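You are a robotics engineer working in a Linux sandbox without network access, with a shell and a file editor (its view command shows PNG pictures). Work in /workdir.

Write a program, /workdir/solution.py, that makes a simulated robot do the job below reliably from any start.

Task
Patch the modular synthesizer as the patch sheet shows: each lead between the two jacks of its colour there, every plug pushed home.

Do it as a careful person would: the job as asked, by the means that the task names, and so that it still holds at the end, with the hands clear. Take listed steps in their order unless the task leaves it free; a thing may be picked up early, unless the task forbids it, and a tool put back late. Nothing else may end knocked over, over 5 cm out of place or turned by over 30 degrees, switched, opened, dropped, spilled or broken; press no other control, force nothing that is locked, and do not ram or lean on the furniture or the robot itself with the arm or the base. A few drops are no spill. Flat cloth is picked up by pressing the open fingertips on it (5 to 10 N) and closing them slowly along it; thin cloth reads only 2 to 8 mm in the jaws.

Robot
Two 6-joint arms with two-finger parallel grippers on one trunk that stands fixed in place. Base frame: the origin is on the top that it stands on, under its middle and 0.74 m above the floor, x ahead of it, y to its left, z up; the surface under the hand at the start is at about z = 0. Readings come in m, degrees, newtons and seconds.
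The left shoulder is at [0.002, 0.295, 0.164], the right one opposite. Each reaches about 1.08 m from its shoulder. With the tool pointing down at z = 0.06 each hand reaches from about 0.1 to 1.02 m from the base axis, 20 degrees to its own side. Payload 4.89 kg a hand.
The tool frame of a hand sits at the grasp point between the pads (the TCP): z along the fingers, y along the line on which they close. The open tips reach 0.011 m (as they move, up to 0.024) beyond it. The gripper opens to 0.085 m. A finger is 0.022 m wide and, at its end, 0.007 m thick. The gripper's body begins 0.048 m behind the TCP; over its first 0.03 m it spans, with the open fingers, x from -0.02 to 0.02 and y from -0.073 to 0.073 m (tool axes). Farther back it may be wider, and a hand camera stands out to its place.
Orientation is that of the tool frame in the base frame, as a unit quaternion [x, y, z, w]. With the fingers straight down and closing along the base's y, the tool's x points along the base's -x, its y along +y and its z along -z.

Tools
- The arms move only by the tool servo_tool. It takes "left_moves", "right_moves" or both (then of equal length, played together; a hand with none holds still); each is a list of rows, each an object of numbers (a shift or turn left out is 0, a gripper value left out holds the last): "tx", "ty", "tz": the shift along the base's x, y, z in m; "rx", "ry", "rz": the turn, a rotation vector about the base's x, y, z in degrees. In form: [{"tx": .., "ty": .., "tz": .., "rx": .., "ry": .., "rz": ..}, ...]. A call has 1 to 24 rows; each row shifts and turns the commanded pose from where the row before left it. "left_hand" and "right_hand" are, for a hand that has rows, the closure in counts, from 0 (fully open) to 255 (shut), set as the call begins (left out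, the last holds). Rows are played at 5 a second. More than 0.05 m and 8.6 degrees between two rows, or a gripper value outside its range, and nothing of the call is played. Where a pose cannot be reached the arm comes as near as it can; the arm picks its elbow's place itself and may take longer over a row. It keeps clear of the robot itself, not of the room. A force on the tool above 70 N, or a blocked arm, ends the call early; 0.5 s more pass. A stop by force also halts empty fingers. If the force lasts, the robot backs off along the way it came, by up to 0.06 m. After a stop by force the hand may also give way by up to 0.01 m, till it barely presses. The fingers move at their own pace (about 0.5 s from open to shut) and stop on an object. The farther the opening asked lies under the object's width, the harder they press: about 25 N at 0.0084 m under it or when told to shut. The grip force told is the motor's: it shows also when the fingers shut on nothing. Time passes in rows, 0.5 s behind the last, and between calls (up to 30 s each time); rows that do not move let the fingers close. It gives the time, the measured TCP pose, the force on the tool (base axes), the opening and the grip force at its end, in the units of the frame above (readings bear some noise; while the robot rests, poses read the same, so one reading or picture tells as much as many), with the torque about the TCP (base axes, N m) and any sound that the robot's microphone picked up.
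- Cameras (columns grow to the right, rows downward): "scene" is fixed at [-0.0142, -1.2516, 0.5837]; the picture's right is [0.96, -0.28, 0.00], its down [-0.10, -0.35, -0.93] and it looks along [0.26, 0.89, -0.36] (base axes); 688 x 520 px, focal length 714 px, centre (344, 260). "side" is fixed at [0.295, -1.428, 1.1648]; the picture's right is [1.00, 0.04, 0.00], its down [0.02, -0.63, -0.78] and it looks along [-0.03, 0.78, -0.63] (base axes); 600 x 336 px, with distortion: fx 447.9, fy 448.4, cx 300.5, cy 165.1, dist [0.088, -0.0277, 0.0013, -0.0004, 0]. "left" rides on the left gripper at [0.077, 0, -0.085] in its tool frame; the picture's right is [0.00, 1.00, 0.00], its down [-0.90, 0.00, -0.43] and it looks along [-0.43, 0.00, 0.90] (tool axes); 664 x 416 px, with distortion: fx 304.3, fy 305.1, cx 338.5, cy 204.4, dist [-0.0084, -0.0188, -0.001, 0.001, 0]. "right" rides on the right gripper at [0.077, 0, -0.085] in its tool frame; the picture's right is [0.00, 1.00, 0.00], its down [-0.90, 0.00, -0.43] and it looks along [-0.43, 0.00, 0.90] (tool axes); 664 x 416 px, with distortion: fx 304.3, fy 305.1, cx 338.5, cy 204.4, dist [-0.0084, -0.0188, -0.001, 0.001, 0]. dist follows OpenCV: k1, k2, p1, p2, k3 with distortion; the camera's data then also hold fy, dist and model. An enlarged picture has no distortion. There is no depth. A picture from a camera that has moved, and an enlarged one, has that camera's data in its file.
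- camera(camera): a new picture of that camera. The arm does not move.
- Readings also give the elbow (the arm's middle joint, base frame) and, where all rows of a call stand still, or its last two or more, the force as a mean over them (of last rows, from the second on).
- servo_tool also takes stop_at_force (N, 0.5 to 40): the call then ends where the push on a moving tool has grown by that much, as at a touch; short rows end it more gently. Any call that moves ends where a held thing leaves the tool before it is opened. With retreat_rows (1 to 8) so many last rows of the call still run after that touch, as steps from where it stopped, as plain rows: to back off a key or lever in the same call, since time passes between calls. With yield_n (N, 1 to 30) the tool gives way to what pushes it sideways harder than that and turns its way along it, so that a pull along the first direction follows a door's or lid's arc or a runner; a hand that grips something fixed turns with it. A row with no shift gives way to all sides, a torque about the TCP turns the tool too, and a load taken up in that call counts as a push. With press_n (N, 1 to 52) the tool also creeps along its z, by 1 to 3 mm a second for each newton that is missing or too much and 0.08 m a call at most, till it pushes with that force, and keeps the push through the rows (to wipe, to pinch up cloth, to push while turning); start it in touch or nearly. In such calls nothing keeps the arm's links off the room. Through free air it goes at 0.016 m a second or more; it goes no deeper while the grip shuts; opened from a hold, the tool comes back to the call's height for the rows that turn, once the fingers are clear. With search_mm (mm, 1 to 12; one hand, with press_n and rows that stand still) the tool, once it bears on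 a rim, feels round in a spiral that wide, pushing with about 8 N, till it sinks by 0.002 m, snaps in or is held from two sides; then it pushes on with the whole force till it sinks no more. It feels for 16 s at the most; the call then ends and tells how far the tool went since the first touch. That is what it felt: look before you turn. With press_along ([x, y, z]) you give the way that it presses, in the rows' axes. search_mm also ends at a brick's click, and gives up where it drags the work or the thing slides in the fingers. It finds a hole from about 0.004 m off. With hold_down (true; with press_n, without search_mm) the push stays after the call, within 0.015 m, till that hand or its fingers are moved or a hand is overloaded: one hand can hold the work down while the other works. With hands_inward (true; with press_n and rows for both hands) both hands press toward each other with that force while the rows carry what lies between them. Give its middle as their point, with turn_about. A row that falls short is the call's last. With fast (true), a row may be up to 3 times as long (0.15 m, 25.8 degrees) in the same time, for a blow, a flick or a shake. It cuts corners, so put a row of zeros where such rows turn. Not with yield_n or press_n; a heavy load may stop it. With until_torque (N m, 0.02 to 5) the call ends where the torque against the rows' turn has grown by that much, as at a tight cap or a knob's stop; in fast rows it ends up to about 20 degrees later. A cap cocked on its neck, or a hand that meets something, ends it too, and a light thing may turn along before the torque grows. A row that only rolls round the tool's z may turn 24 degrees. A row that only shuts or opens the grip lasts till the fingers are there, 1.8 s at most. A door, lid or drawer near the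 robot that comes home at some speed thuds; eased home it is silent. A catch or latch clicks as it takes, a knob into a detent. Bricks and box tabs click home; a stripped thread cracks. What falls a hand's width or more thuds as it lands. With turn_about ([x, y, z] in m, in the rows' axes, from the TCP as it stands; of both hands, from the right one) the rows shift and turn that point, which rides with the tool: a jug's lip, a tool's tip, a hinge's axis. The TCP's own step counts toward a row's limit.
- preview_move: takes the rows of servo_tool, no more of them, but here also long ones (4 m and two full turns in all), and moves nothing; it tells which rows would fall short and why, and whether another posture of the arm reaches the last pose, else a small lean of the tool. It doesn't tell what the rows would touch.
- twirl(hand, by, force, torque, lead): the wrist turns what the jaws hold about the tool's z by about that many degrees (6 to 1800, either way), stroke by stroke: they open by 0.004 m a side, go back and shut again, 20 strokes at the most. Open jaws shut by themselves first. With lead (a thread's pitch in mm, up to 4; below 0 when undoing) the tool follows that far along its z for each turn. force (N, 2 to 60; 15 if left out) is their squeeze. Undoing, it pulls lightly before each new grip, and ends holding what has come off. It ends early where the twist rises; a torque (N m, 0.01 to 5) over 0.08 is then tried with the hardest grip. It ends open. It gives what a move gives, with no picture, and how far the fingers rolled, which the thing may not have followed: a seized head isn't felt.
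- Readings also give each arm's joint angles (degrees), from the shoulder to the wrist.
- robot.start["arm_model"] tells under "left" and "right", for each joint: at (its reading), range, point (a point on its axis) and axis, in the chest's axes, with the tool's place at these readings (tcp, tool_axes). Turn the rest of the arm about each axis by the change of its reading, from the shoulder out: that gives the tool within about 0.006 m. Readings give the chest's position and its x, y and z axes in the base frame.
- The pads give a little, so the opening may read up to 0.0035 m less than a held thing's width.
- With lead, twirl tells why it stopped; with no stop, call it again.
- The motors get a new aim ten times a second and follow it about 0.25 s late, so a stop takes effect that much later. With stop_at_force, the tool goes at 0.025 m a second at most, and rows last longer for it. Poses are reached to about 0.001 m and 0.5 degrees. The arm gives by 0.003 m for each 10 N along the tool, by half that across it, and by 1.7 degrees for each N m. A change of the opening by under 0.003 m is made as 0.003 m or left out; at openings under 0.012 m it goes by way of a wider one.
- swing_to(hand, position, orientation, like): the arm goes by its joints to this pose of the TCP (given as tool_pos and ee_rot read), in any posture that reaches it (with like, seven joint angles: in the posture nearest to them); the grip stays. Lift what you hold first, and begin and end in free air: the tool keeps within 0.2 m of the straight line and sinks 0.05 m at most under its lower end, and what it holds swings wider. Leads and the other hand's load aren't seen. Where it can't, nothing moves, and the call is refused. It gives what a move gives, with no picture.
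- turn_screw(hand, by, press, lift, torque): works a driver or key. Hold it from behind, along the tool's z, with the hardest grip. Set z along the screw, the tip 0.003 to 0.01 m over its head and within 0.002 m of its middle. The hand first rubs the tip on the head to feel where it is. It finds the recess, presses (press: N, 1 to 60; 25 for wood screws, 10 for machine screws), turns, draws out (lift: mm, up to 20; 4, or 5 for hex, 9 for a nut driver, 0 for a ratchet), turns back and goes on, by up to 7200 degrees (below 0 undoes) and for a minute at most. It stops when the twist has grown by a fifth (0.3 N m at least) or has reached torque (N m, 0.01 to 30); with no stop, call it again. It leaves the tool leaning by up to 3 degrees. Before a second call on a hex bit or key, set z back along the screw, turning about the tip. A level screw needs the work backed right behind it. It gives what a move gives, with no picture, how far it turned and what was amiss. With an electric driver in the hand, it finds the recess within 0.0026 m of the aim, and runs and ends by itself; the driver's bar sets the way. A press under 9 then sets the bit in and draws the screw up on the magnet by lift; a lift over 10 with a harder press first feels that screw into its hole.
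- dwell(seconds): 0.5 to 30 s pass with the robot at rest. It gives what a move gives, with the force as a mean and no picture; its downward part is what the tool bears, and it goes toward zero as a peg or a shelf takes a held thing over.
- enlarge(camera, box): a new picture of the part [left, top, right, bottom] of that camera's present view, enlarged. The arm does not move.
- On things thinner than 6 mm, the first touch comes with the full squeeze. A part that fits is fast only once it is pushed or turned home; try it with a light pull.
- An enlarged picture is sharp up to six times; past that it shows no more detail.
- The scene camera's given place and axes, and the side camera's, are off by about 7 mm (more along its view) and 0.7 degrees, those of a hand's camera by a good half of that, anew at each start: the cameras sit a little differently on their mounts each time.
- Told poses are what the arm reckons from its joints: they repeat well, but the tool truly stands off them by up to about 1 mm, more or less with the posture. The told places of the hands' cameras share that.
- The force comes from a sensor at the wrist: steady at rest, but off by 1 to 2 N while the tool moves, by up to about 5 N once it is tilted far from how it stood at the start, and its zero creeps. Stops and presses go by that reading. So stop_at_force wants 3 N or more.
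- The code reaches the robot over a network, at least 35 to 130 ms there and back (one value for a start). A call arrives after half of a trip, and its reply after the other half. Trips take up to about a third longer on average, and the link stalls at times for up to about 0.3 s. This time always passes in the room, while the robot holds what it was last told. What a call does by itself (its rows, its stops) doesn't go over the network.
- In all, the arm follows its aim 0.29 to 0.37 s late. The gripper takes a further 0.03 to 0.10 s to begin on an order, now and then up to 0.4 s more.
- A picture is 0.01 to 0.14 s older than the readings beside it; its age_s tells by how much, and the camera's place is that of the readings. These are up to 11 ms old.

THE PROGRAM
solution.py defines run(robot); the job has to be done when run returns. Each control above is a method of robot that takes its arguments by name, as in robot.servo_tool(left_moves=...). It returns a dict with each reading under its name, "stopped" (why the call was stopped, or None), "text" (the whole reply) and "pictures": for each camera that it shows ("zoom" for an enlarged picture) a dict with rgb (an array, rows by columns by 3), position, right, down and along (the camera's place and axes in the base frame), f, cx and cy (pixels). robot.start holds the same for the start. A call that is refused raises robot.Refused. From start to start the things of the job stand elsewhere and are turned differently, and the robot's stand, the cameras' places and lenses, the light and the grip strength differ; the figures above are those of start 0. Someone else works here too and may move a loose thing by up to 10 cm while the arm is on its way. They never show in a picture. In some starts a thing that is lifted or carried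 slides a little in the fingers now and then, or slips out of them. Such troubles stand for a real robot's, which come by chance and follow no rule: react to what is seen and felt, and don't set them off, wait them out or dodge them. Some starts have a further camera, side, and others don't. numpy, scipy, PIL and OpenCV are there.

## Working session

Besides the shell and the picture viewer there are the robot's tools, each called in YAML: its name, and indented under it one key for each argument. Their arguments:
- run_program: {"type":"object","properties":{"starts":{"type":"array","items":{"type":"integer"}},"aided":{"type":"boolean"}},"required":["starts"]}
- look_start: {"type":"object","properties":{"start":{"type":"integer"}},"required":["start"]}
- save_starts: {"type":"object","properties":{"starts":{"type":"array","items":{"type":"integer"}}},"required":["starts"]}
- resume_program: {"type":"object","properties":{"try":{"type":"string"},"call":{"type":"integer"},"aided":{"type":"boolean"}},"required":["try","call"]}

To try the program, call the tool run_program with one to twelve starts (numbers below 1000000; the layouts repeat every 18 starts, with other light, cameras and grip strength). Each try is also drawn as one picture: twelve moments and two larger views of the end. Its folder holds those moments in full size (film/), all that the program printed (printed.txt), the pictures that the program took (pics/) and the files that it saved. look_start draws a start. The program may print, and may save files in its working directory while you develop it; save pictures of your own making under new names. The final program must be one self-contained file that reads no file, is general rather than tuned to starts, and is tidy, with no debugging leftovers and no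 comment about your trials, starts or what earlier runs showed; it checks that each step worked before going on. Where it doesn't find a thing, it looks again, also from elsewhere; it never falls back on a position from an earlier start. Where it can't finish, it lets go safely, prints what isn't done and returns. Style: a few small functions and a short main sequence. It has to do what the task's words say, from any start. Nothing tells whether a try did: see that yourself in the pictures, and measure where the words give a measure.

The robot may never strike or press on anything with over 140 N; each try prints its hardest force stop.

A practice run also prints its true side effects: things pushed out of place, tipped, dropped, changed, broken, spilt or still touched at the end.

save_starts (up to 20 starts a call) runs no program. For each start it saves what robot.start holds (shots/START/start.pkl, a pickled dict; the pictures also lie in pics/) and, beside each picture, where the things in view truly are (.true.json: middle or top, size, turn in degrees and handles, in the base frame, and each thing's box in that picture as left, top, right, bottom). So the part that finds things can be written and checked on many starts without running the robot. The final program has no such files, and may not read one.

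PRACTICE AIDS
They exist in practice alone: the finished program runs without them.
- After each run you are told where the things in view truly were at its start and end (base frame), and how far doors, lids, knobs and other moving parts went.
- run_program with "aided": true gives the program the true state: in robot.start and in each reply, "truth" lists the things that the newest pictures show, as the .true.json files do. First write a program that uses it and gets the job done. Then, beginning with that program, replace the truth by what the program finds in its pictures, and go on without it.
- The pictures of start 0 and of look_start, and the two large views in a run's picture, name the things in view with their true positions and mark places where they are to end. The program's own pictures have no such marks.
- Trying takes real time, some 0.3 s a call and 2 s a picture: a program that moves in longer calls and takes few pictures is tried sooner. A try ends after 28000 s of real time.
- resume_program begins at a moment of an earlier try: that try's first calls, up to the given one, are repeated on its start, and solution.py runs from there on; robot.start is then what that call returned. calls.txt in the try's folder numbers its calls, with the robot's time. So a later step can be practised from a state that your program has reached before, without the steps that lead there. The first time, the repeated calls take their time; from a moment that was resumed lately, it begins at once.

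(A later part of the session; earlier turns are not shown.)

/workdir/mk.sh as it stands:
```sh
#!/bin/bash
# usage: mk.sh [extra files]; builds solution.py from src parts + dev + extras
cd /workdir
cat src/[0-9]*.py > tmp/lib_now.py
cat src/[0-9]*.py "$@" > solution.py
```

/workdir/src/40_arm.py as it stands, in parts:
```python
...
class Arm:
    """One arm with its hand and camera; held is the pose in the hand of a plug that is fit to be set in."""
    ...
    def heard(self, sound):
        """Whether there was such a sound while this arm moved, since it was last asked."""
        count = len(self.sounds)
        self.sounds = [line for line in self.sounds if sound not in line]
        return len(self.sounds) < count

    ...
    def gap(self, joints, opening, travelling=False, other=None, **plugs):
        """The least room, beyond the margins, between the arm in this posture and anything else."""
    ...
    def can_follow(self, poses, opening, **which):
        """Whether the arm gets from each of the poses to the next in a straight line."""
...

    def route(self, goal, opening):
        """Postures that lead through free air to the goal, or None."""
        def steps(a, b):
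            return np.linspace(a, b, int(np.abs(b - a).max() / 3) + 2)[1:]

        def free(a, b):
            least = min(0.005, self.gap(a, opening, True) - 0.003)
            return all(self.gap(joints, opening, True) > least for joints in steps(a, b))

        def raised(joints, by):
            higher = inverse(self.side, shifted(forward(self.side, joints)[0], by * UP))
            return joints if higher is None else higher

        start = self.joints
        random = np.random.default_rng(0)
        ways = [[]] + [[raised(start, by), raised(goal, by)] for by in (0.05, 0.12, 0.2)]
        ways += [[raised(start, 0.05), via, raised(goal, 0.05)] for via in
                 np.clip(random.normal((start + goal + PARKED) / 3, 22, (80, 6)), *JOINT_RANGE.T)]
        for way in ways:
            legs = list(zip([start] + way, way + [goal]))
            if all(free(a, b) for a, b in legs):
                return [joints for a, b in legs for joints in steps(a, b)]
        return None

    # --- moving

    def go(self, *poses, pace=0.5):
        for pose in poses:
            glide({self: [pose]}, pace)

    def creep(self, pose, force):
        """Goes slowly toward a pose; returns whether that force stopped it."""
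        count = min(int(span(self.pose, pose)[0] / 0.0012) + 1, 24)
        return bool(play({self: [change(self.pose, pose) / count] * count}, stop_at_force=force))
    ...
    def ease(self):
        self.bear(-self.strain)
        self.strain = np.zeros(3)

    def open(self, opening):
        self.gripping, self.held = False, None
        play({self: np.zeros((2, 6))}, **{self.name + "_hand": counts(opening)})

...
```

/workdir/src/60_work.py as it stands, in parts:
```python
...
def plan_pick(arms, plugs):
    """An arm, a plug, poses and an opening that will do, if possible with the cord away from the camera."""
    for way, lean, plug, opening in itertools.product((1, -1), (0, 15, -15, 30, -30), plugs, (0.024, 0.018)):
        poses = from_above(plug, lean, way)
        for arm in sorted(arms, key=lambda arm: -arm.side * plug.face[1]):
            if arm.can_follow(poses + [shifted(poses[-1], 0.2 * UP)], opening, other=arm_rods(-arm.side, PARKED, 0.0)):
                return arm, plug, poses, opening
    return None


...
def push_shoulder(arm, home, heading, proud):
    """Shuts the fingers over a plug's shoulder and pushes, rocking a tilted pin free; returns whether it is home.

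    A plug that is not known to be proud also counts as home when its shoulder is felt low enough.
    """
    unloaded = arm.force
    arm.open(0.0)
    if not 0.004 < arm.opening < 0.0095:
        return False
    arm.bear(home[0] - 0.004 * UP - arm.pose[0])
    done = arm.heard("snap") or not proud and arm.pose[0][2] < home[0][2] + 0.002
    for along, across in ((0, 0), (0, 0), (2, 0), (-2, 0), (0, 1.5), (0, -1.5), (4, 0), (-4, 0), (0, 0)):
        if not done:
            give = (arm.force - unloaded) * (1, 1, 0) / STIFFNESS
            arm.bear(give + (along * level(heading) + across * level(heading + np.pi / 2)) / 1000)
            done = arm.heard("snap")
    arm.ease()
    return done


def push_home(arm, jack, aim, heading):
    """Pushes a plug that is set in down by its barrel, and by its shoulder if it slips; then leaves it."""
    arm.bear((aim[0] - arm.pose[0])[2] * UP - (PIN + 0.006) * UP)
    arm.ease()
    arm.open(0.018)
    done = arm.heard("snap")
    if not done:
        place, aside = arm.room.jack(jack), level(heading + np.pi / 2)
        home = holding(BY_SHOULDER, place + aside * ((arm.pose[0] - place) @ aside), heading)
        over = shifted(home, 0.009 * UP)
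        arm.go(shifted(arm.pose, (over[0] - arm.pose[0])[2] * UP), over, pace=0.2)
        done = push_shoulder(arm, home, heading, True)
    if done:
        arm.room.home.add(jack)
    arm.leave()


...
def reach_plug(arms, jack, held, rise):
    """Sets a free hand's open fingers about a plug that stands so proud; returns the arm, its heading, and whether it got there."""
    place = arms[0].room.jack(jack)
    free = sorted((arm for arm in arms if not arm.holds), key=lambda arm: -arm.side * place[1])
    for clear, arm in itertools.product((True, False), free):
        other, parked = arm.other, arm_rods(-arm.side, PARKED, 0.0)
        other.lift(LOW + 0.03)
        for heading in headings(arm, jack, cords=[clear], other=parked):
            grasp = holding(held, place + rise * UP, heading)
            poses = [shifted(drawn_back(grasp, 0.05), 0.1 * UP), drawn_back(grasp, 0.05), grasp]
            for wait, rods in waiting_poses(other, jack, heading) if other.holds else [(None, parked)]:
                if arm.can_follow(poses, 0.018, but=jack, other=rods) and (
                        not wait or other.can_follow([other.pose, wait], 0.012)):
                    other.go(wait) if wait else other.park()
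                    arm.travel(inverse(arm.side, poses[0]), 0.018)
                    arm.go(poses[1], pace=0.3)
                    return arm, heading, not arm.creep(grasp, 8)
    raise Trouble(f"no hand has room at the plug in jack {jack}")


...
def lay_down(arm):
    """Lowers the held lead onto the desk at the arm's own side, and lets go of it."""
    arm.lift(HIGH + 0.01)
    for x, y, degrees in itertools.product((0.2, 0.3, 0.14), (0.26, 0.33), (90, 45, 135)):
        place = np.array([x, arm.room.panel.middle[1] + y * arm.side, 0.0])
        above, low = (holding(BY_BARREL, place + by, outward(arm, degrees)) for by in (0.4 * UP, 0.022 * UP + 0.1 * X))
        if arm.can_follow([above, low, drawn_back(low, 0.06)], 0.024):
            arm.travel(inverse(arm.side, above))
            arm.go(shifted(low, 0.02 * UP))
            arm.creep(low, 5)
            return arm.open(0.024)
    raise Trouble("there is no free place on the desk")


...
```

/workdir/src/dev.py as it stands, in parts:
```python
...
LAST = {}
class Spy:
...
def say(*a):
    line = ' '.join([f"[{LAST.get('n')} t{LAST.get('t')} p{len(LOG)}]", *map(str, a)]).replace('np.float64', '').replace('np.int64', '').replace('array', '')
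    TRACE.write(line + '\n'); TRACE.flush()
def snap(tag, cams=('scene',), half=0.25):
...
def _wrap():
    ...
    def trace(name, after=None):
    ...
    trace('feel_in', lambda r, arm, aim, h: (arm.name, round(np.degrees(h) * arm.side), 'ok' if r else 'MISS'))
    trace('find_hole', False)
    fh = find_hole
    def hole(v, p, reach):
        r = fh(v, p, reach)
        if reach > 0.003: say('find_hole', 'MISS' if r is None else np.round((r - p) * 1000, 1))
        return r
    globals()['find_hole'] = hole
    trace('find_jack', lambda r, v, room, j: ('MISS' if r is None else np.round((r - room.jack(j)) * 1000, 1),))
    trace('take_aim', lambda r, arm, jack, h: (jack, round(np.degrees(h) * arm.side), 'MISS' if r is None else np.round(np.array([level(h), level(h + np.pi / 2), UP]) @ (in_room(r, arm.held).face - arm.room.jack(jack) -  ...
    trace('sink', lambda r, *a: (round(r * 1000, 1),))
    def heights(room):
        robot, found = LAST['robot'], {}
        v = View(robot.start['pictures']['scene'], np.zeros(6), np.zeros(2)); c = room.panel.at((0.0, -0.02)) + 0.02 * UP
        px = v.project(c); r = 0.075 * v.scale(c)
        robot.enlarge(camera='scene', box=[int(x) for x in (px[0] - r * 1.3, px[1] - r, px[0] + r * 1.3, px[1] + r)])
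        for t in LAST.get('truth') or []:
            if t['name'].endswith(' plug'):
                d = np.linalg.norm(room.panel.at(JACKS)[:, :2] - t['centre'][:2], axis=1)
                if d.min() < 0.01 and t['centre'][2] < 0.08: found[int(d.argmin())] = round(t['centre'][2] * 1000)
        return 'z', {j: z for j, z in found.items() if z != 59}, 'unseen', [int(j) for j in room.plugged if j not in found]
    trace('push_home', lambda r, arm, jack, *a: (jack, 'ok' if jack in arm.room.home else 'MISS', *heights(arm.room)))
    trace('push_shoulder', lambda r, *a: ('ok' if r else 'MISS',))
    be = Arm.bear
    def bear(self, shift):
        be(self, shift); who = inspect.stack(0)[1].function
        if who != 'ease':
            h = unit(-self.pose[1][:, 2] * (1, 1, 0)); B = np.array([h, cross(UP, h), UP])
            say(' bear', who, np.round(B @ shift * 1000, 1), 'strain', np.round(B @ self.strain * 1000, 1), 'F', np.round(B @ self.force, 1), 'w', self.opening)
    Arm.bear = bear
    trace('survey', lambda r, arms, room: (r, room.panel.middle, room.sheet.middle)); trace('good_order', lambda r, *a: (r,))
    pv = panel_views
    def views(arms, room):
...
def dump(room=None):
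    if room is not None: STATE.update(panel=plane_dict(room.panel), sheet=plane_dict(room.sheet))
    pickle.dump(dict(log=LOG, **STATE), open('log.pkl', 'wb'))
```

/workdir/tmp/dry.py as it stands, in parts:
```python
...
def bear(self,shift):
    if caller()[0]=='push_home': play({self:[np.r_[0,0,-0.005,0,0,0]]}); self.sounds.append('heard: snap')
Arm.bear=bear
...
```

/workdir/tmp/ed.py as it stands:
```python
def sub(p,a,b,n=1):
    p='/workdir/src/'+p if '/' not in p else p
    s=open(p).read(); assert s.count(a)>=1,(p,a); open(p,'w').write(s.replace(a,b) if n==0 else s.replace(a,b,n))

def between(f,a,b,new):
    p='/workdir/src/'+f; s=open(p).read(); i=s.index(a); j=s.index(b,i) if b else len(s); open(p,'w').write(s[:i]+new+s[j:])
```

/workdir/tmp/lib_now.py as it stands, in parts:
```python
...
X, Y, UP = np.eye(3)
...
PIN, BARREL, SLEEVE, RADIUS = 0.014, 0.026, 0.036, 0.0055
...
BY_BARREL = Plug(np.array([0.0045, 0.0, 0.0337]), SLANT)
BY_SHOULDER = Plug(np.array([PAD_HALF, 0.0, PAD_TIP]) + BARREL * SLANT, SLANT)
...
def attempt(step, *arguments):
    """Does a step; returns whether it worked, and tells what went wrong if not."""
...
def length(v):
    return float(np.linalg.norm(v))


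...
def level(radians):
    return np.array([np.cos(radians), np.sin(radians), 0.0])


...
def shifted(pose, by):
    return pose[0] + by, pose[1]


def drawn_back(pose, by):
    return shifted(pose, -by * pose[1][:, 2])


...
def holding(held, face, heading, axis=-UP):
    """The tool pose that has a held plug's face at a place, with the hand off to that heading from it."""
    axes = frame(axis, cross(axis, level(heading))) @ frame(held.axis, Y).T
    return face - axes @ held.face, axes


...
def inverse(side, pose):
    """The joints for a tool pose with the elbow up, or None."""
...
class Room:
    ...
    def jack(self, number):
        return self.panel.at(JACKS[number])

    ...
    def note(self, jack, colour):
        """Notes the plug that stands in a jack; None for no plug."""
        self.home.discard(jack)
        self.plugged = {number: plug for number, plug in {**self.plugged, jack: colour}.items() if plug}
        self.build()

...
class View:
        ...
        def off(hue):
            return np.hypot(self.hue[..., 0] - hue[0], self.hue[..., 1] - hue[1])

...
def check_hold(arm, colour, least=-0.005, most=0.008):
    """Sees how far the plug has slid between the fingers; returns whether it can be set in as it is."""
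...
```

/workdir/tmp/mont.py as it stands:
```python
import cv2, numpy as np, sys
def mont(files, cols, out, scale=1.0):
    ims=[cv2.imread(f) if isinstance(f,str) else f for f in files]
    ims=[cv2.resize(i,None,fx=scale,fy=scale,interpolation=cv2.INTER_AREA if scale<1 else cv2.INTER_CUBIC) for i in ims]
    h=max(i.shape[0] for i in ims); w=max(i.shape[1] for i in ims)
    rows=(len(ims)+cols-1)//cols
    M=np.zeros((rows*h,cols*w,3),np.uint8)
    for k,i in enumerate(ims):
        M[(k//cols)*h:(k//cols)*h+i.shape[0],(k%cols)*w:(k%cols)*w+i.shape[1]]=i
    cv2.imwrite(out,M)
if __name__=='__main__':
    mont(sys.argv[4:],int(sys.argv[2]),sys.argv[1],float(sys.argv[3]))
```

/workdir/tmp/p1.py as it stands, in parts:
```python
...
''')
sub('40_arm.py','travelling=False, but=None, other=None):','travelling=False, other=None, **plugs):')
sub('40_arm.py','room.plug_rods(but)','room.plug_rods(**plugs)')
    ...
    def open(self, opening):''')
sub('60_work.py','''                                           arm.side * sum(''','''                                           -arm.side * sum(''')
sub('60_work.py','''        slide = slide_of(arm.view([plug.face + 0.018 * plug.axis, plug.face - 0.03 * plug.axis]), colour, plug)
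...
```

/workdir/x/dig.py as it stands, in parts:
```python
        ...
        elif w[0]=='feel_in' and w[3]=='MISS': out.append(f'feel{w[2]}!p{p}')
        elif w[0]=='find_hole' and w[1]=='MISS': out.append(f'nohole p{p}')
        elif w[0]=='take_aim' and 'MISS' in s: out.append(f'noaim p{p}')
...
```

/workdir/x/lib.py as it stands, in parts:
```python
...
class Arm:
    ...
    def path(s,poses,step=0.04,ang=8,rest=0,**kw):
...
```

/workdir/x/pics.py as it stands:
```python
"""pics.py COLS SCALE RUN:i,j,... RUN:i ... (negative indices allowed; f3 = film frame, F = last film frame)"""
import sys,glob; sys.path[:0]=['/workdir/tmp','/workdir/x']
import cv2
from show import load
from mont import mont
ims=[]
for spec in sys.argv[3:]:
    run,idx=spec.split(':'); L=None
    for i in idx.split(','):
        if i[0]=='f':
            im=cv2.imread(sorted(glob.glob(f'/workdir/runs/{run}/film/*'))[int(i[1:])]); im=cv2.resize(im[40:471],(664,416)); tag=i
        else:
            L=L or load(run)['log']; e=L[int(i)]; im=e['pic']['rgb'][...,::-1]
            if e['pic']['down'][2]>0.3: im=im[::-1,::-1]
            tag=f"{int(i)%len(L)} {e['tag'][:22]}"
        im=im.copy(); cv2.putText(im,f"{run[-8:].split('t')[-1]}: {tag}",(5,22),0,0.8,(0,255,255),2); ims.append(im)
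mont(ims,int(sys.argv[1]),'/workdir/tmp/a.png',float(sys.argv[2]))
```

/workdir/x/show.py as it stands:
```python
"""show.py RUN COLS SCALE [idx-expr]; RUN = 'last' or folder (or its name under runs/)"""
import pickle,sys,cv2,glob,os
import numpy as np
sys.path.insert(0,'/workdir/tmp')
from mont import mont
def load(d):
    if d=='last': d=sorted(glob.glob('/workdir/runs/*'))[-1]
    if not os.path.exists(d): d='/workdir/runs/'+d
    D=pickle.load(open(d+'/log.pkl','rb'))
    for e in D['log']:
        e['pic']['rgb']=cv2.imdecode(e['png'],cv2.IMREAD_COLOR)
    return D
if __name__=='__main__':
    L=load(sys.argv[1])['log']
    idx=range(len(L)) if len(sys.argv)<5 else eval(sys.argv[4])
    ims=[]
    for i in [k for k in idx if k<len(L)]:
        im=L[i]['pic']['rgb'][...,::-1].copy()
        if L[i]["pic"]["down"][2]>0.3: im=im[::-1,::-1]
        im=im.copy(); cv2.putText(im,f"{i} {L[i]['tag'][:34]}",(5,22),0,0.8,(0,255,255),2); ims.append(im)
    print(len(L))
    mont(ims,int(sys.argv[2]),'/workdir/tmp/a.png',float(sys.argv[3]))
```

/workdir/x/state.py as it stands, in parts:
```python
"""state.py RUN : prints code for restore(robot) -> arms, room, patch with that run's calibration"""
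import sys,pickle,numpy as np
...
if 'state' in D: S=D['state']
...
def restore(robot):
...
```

```bash
cd /workdir && python - <<'E'
import sys; sys.path.insert(0,'tmp')
from ed import *
a='40_arm.py'
sub(a,'def route(self, goal, opening):','def route(self, goal, opening, **which):')
sub(a,'''            least = min(0.005, self.gap(a, opening, True) - 0.003)
            return all(self.gap(joints, opening, True) > least for joints in steps(a, b))
''','''            least = min(0.005, self.gap(a, opening, True, **which) - 0.003)
            return all(self.gap(joints, opening, True, **which) > least for joints in steps(a, b))
''')
sub(a,'''    # --- moving
''','''    def can_come(self, poses, opening, **which):
        """Whether the arm gets through free air to the first of the poses, and then along them."""
        return (self.can_follow(poses, opening, **which)
                and self.route(inverse(self.side, poses[0]), opening, other=which["other"]) is not None)

    # --- moving
''')
sub('60_work.py','if arm.can_follow(poses + [shifted(poses[-1], 0.2 * UP)], opening','if arm.can_come(poses + [shifted(poses[-1], 0.2 * UP)], opening')
sub('60_work.py','if arm.can_follow(poses, 0.018, but=jack, other=rods) and (','if arm.can_come(poses, 0.018, but=jack, other=rods) and (')
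sub('60_work.py','if arm.can_follow([above, low, drawn_back(low, 0.06)], 0.024):','if arm.can_come([above, low, drawn_back(low, 0.06)], 0.024):')
sub(a,'other=which["other"])','other=which.get("other"))')
sub('dev.py',"""    be = Arm.bear
""","""    ri = Arm.rise
    def rise(self, degrees):
        try: ri(self, degrees)
        except Trouble as e:
            say('rise TROUBLE', degrees, self.force, e); snap('trouble', ('scene', 'side')); raise
    Arm.rise = rise
    be = Arm.bear
""")
sub('dev.py',"lambda r, v, room, j: ('MISS' if r is None else np.round((r - room.jack(j)) * 1000, 1),)","lambda r, v, room, j: ('MISS' if length(r - room.jack(j)) == 0 else np.round((r - room.jack(j)) * 1000, 1),)")
E
sed -i "s/elif w\[0\]=='find_hole' and w\[1\]=='MISS'/elif w[0] in('find_hole','find_jack') and w[1]=='MISS'/" x/dig.py
./mk.sh; (python tmp/dry.py 0.268 > tmp/d1.txt 2>&1 &  python tmp/dry.py 0.318 > tmp/d2.txt 2>&1; wait); cat tmp/d1.txt tmp/d2.txt | grep -v "@" | cut -c1-200; grep -n "" runs/026_start1/calls.txt | sed -n 120,131p | cut -c1-150
```

```text
0.268 -0.1 ['purple', 'blue', 'yellow', 'red', 'green', 'orange'] 11
Trouble: the left hand has no room to rise.
   home 12 views 4 T 929 cpu 38
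   unreachable [(15, 'no hand has room at th'), (1, 'no hand has room at th')]
0.268 -0.05 ['red', 'blue', 'yellow', 'purple', 'green', 'orange'] 0
   home 12 views 4 T 937 cpu 11
   unreachable [(15, 'no hand has room at th')]
0.268 0.0 ['red', 'blue', 'yellow', 'purple', 'green', 'orange'] 0
   home 12 views 4 T 925 cpu 10
   unreachable [(15, 'no hand has room at th')]
0.268 0.05 ['red', 'yellow', 'blue', 'purple', 'green', 'orange'] 2
   home 12 views 4 T 956 cpu 12
   unreachable [(1, 'no hand has room at th'), (15, 'no hand has room at th')]
0.268 0.1 ['blue', 'yellow', 'red', 'purple', 'green', 'orange'] 3
   home 12 views 4 T 938 cpu 13
   unreachable [(1, 'no hand has room at th'), (15, 'no hand has room at th')]
0.318 -0.1 ['red', 'blue', 'yellow', 'purple', 'green', 'orange'] 0
   home 12 views 4 T 932 cpu 10
   unreachable [(15, 'no hand has room at th')]
0.318 -0.05 ['red', 'blue', 'yellow', 'purple', 'green', 'orange'] 0
   home 12 views 4 T 946 cpu 10
   unreachable [(15, 'no hand has room at th')]
0.318 0.0 ['red', 'blue', 'yellow', 'purple', 'green', 'orange'] 0
   home 12 views 4 T 930 cpu 10
   unreachable [(15, 'no hand has room at th')]
0.318 0.05 ['red', 'yellow', 'blue', 'purple', 'green', 'orange'] 2
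   home 12 views 4 T 947 cpu 11
   unreachable [(15, 'no hand has room at th')]
0.318 0.1 ['blue', 'yellow', 'red', 'purple', 'green', 'orange'] 3
   home 12 views 4 T 930 cpu 12
   unreachable [(1, 'no hand has room at th'), (15, 'no hand has room at th')]
120:120 239.1 s servo_tool
121:121 241.9 s servo_tool
122:122 244.2 s servo_tool
123:123 246.0 s servo_tool
124:124 248.0 s servo_tool
125:125 249.4 s servo_tool
126:126 250.8 s servo_tool
127:127 252.2 s servo_tool
128:128 256.3 s servo_tool
129:129 258.0 s servo_tool
130:130 258.2 s enlarge
131:131 258.4 s enlarge
```

```bash
cd /workdir && python x/state.py 026_start1 > x/st.py && cat > x/e30.py <<'E'
def run(robot):
    arms, room = restore(robot); LAST['room'] = room
    room.note(0, 'red'); arms[1].held = BY_BARREL
    snap('before', ('scene', 'side'))
    attempt(arms[0].leave)
    snap('after', ('scene', 'side'))
    print([t['centre'] for t in LAST['truth'] if t['name'] == 'red plug'], arms[1].force, check_hold(arms[1], 'red'))
    dump(room)
E
./mk.sh src/dev.py x/st.py x/e30.py
```

```text
(no output)
```

resume_program:
  try: "026_start1"
  call: 127
  aided: true

```text
start 1: the program ran to its end; ended at 278 s after 11 calls; force stops 0; side effects: mod red b is still touched; picture: runs/027_start1/film.png
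truly, at the start (base frame, m): red patch lead middle [0.236, 0.181, 0.003]; red plug middle [0.211, 0.087, 0.006], turned 138.0 degrees; red plug middle [0.251, 0.085, 0.006], turned 144.0 degrees; yellow patch lead middle [0.287, -0.355, 0.003]; yellow plug middle [0.215, -0.29, 0.006], turned 162.0 degrees; yellow plug middle [0.247, -0.266, 0.006], turned 46.0 degrees; blue patch lead middle [0.475, -0.398, 0.003]; blue plug middle [0.458, -0.303, 0.006], turned 56.0 degrees; blue plug middle [0.498, -0.303, 0.006], turned 151.0 degrees; green patch lead middle [0.245, -0.275, 0.004]; green plug middle [0.202, -0.186, 0.006], turned 115.0 degrees; green plug middle [0.242, -0.182, 0.006], turned 175.0 degrees; orange patch lead middle [0.381, 0.248, 0.003]; orange plug middle [0.408, 0.155, 0.006], turned 160.0 degrees; orange plug middle [0.443, 0.174, 0.006], turned 49.0 degrees; purple patch lead middle [0.414, -0.392, 0.003]
truly, at the end (base frame, m): red patch lead middle [0.282, 0.041, 0.189]; red plug middle [0.326, 0.087, 0.061], turned -141.0 degrees; red plug middle [0.237, -0.046, 0.171], turned -165.0 degrees; yellow patch lead middle [0.287, -0.355, 0.003]; yellow plug middle [0.215, -0.29, 0.006], turned 162.0 degrees; yellow plug middle [0.247, -0.266, 0.006], turned 46.0 degrees; blue patch lead middle [0.475, -0.398, 0.003]; blue plug middle [0.458, -0.303, 0.006], turned 56.0 degrees; blue plug middle [0.498, -0.303, 0.006], turned 151.0 degrees; green patch lead middle [0.245, -0.275, 0.004]; green plug middle [0.202, -0.186, 0.006], turned 115.0 degrees; green plug middle [0.242, -0.182, 0.006], turned 175.0 degrees; orange patch lead middle [0.381, 0.248, 0.003]; orange plug middle [0.408, 0.155, 0.006], turned 160.0 degrees; orange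 plug middle [0.443, 0.174, 0.006], turned 49.0 degrees; purple patch lead middle [0.414, -0.392, 0.003]
Trouble: a move was stopped (stopped in row 5 (left hand): the force on the tool changed by as much as was asked; the commanded pose now lies on the row's line, as far along as the tool got).
[[0.326, 0.087, 0.061], [0.237, -0.046, 0.171]] [ 1.4 -1.9 -1. ] True
```

```bash
cd /workdir && cut -c1-200 runs/027_start1/trace.txt; python x/pics.py 3 0.8 027_start1:0,2,4,1,3,5
```

```text
[5 t258.5 p0] rise TROUBLE 0 [-1.1 -0.3 -1.4] a move was stopped (stopped in row 5 (left hand): the force on the tool changed by as much as was asked; the commanded pose now lies on the row's line, as
[11 t277.9 p1] check_hold right True 0.0109 -0.3 true-held(n,y,a) [([1.4, 0.6, 0. ])]Traceback (most recent call last):
  File "/workdir/x/pics.py", line 13, in <module>
    L=L or load(run)['log']; e=L[int(i)]; im=e['pic']['rgb'][...,::-1]
                               ~^^^^^^^^
IndexError: list index out of range
```

View /workdir/tmp/a.png

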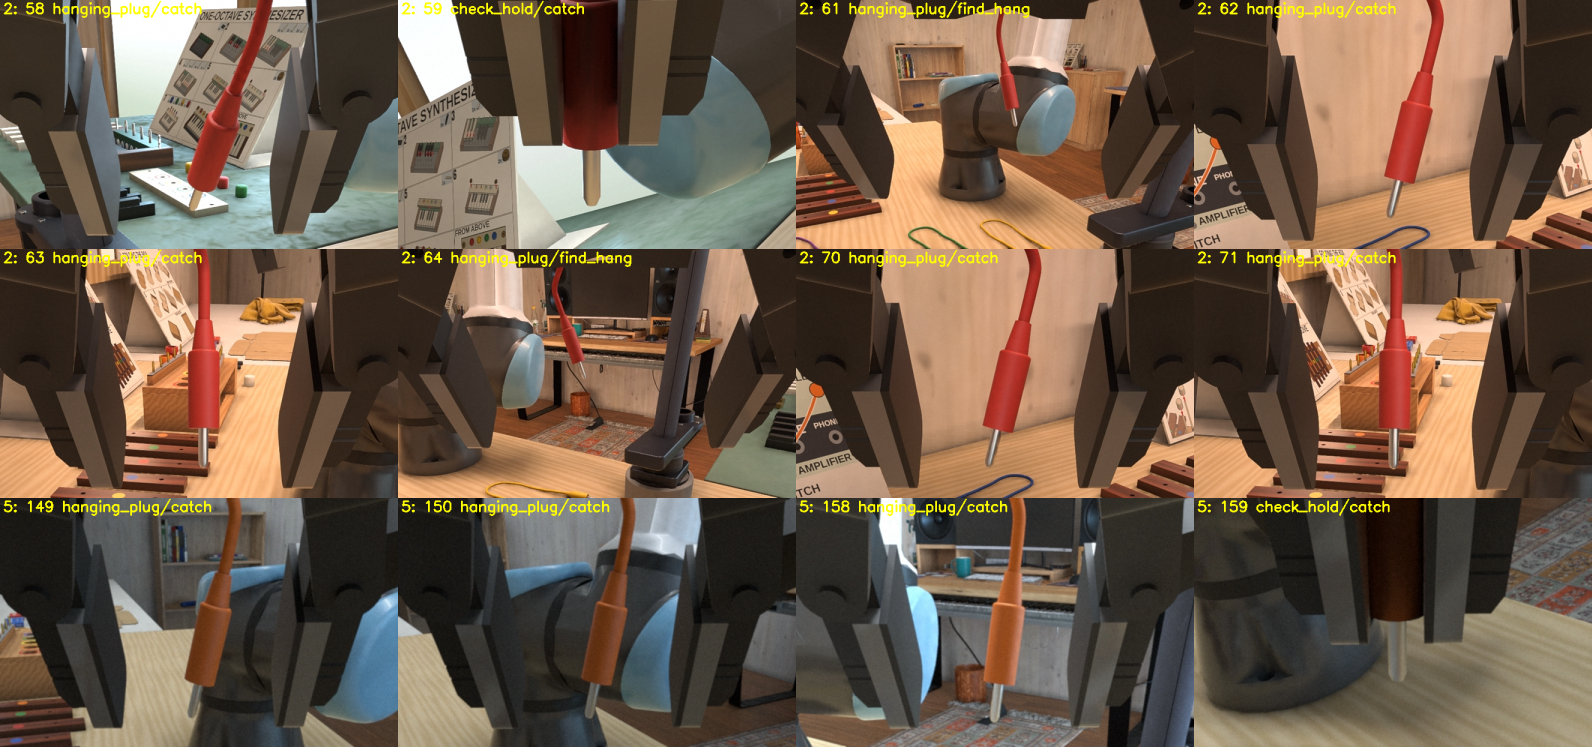

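```bash
cd /workdir && for r in 0 5 17; do echo == $r; grep "push_home [0-9]" runs/026_start$r/trace.txt | cut -c1-90; done; grep -h "push_home [0-9]" runs/026_*/trace.txt | grep -vc "z {}"; grep -B8 "push_home 12" runs/026_start0/trace.txt | cut -c1-170;  grep -B8 "push_home 18" runs/026_start17/trace.txt | cut -c1-170
```

```text
== 0
[118 t233.6 p36] push_home 0 ok z {} unseen []
[137 t273.6 p38] push_home 12 ok z {12: 60} unseen []
[219 t448.4 p59] push_home 2 ok z {12: 60} unseen []
[237 t487.0 p61] push_home 14 ok z {12: 60} unseen []
[324 t666.3 p85] push_home 1 ok z {12: 60} unseen []
[342 t704.3 p87] push_home 16 ok z {12: 60} unseen []
[436 t890.5 p112] push_home 7 ok z {12: 60} unseen [7]
[455 t935.8 p114] push_home 15 ok z {12: 60} unseen [7, 15]
[536 t1110.6 p135] push_home 4 ok z {12: 60} unseen [7, 15]
[567 t1166.1 p137] push_home 18 ok z {12: 60} unseen [7, 15]
[688 t1397.0 p171] push_home 6 ok z {12: 60} unseen [7, 15]
[718 t1451.3 p173] push_home 19 ok z {12: 60} unseen [7, 15]
== 5
[120 t245.2 p36] push_home 0 ok z {} unseen []
[138 t285.9 p38] push_home 12 ok z {12: 60} unseen []
[220 t468.5 p59] push_home 2 ok z {12: 60} unseen []
[238 t508.1 p61] push_home 14 ok z {12: 60} unseen []
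[319 t684.7 p82] push_home 1 ok z {12: 60} unseen []
[337 t724.4 p84] push_home 16 ok z {12: 60} unseen []
[428 t920.6 p105] push_home 7 ok z {12: 60} unseen [7]
[447 t966.8 p107] push_home 15 ok z {12: 60} unseen [7, 15]
[529 t1148.2 p128] push_home 4 ok z {12: 60} unseen [7, 15]
[553 t1197.6 p130] push_home 18 ok z {12: 60} unseen [7, 15]
[700 t1486.8 p177] push_home 6 ok z {12: 60} unseen [7, 15]
[718 t1527.5 p179] push_home 19 ok z {12: 60} unseen [7, 15]
== 17
[118 t230.6 p36] push_home 0 ok z {} unseen []
[136 t268.3 p38] push_home 12 ok z {} unseen []
[216 t432.5 p59] push_home 2 ok z {} unseen []
[239 t476.5 p61] push_home 14 ok z {} unseen []
[319 t640.3 p82] push_home 1 ok z {} unseen []
[337 t677.9 p84] push_home 16 ok z {} unseen []
[417 t844.0 p105] push_home 7 ok z {} unseen [7]
[436 t888.3 p107] push_home 15 ok z {} unseen [7, 15]
[517 t1057.3 p128] push_home 4 ok z {4: 60} unseen [7, 15]
[539 t1100.3 p130] push_home 18 ok z {4: 60} unseen [7, 15]
[628 t1278.6 p155] push_home 6 ok z {4: 60} unseen [7, 15]
[646 t1316.3 p157] push_home 19 ok z {4: 60} unseen [7, 15]
30
[120 t237.7 p37] check_hold right True 0.0109 -0.9 true-held(n,y,a) [([ 0.3,  0.6, -1.9])]
[123 t244.7 p37]  bear take_aim [ 0.   0.  -1.5] strain [ 0.1  0.1 -1.4] F [ 1.2 -0.9  6. ] w 0.0109
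[125 t245.9 p38] find_jack [-0.  -1.8  0. ]
[125 t245.9 p38] take_aim 12 105 [-0.9 -0.1 -1.7]
[129 t252.7 p38] sink 7.9
[129 t252.7 p38] feel_in right 105 ok
[130 t255.5 p38]   snap bear/bear/push_home
[130 t255.5 p38]  bear push_home [  0.    0.  -12.1] strain [ 0.1 -0.2 -6.5] F [ 2.6 -4.7 23. ] w 0.0109
[137 t273.6 p38] push_home 12 ok z {12: 60} unseen []
[522 t1068.3 p129]  bear take_aim [ 0.   0.  -1.5] strain [-0.1 -0.1 -1.3] F [ 0.2 -0.9  4.9] w 0.0108
[524 t1069.4 p130] find_jack [-0.2 -4.8  0. ]
[524 t1069.4 p130] take_aim 18 105 [ 1.7  0.5 -2. ]
[527 t1073.5 p130] sink 1.0
[531 t1079.9 p130] sink 7.7
[531 t1079.9 p130] feel_in right 105 ok
[532 t1082.7 p130]   snap bear/bear/push_home
[532 t1082.7 p130]  bear push_home [  0.    0.  -12.3] strain [-0.  -0.2 -6.3] F [-1.1 -8.1 18.4] w 0.0108
[539 t1100.3 p130] push_home 18 ok z {4: 60} unseen [7, 15]
```

```bash
cd /workdir && python - <<'E'
import pickle,glob,collections,re,numpy as np
c=collections.Counter()
for d in glob.glob('/workdir/runs/026_*'):
    D=pickle.load(open(d+'/log.pkl','rb')); e=[e for e in D['log'] if e['tag'].startswith('panel_views')][-1]
    for t in e['truth']:
        if t['name'].endswith('plug') and abs(t['centre'][2]-0.059)<0.0025: c[t['centre'][2],t.get('tilt'),tuple(t['foot_top_z'])]+=1
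print(c)
rows=[]
for d in glob.glob('/workdir/runs/026_*'):
    for l in open(d+'/trace.txt'):
        if m:=re.search(r'take_aim (\d+) (\d+) \[(.*)\]',l): off=np.array(m[3].split(),float)
        if m:=re.search(r'sink (-?[\d.]+)',l): s=float(m[1])
        if m:=re.search(r'bear push_home \[(.*?)\] strain \[(.*?)\] F \[(.*?)\]',l): b,st,F=[np.array(x.split(),float) for x in m.groups()]; sh=False
        if 'push_shoulder' in l: sh=True
        if m:=re.search(r'push_home (\d+) (\w+) z (\{.*?\})',l): rows.append((eval(m[3]).get(int(m[1]),59),sh,round(s-b[2]+st[2],1),off[2],F[2],off[0]))
R=np.array([r for r in rows if r[0]==59 and not r[1]],float); print(np.percentile(R[:,2:],[0,10,50,90,100],axis=0).round(1)); print([tuple(map(float,r)) for r in rows if r[0]!=59 or r[1]])
E
```

```text
Counter({(0.059, 0, (0.034, 0.084)): 83, (0.059, 1, (0.034, 0.084)): 32, (0.06, 0, (0.035, 0.085)): 2, (0.06, 1, (0.034, 0.085)): 1})
[[13.7 -2.4 10.  -3.2]
 [13.9 -1.8 14.2 -0.8]
 [14.1 -1.2 18.4  0.6]
 [14.4 -0.7 23.7  2.4]
 [16.  -0.2 31.5  3.8]]
[(60.0, 0.0, 13.5, -1.7, 23.0, -0.9), (59.0, 1.0, 10.1, -1.4, 28.5, 0.6), (64.0, 1.0, 10.4, -2.2, 24.8, -2.4), (59.0, 1.0, 12.2, -2.8, 12.0, -2.3), (64.0, 1.0, 15.1, 0.6, 19.2, 2.4), (60.0, 0.0, 13.9, -1.4, 22.6, -0.2), (59.0, 1.0, 11.8, -2.0, 21.7, -0.5), (60.0, 0.0, 12.8, -0.8, 14.2, 0.8)]
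```

```bash
cd /workdir && python - <<'E'
import sys; sys.path.insert(0,'tmp')
from ed import *
w='60_work.py'
sub(w,'''    arm.open(0.0)
    if not 0.004 < arm.opening < 0.0095:
        return False
''','''    arm.open(0.0)
    if arm.opening < 0.005:
        arm.open(0.018)
        arm.go(shifted(home, 0.004 * UP), pace=0.2)
        arm.open(0.0)
    if not 0.004 < arm.opening < 0.0095:
        return False
''')
between(w,'    arm.bear((aim[0] - arm.pose[0])[2] * UP - (PIN + 0.006)','    if done:\n        arm.room.home.add','''    arm.bear((aim[0] - arm.pose[0])[2] * UP - (PIN + 0.008) * UP)
    depth = aim[0][2] - arm.pose[0][2]
    arm.ease()
    arm.open(0.018)
    done = arm.heard("snap")
    if not done or depth < PIN - 0.0003:
        place, aside = arm.room.jack(jack), level(heading + np.pi / 2)
        home = holding(BY_SHOULDER, place + aside * ((arm.pose[0] - place) @ aside), heading)
        over = shifted(home, (0.005 if done else 0.009) * UP)
        arm.go(shifted(arm.pose, (over[0] - arm.pose[0])[2] * UP), over, pace=0.2)
        done = push_shoulder(arm, home, heading, not done) or done
''')
sub('dev.py',"trace('push_shoulder', lambda r, *a: ('ok' if r else 'MISS',))","trace('push_shoulder', lambda r, arm, *a: ('ok' if r else 'MISS', arm.opening))")
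E
sed -i "s/play({self:\[np.r_\[0,0,-0.005,0,0,0\]\]})/play({self:[np.r_[0,0,-0.0052,0,0,0]]})/" tmp/dry.py
./mk.sh; timeout 100 python tmp/dry.py 0.368 | head -4;  ./mk.sh src/dev.py
```

```text
0.368 -0.1 ['red', 'blue', 'yellow', 'purple', 'green', 'orange'] 0
   0@180 12@105 2@180 14@105 1@180 16@105 7@90 15@180 4@180 18@105 6@180 19@105 []
   home 12 views 4 T 932 cpu 10
   unreachable [(15, 'no hand has room at th')]
Traceback (most recent call last):
  File "/workdir/tmp/dry.py", line 80, in <module>
    print('   unreachable',bad,flush=True)
    ~~~~~^^^^^^^^^^^^^^^^^^^^^^^^^^^^^^^^^
BrokenPipeError: [Errno 32] Broken pipe
Exception ignored on flushing sys.stdout:
BrokenPipeError: [Errno 32] Broken pipe
```

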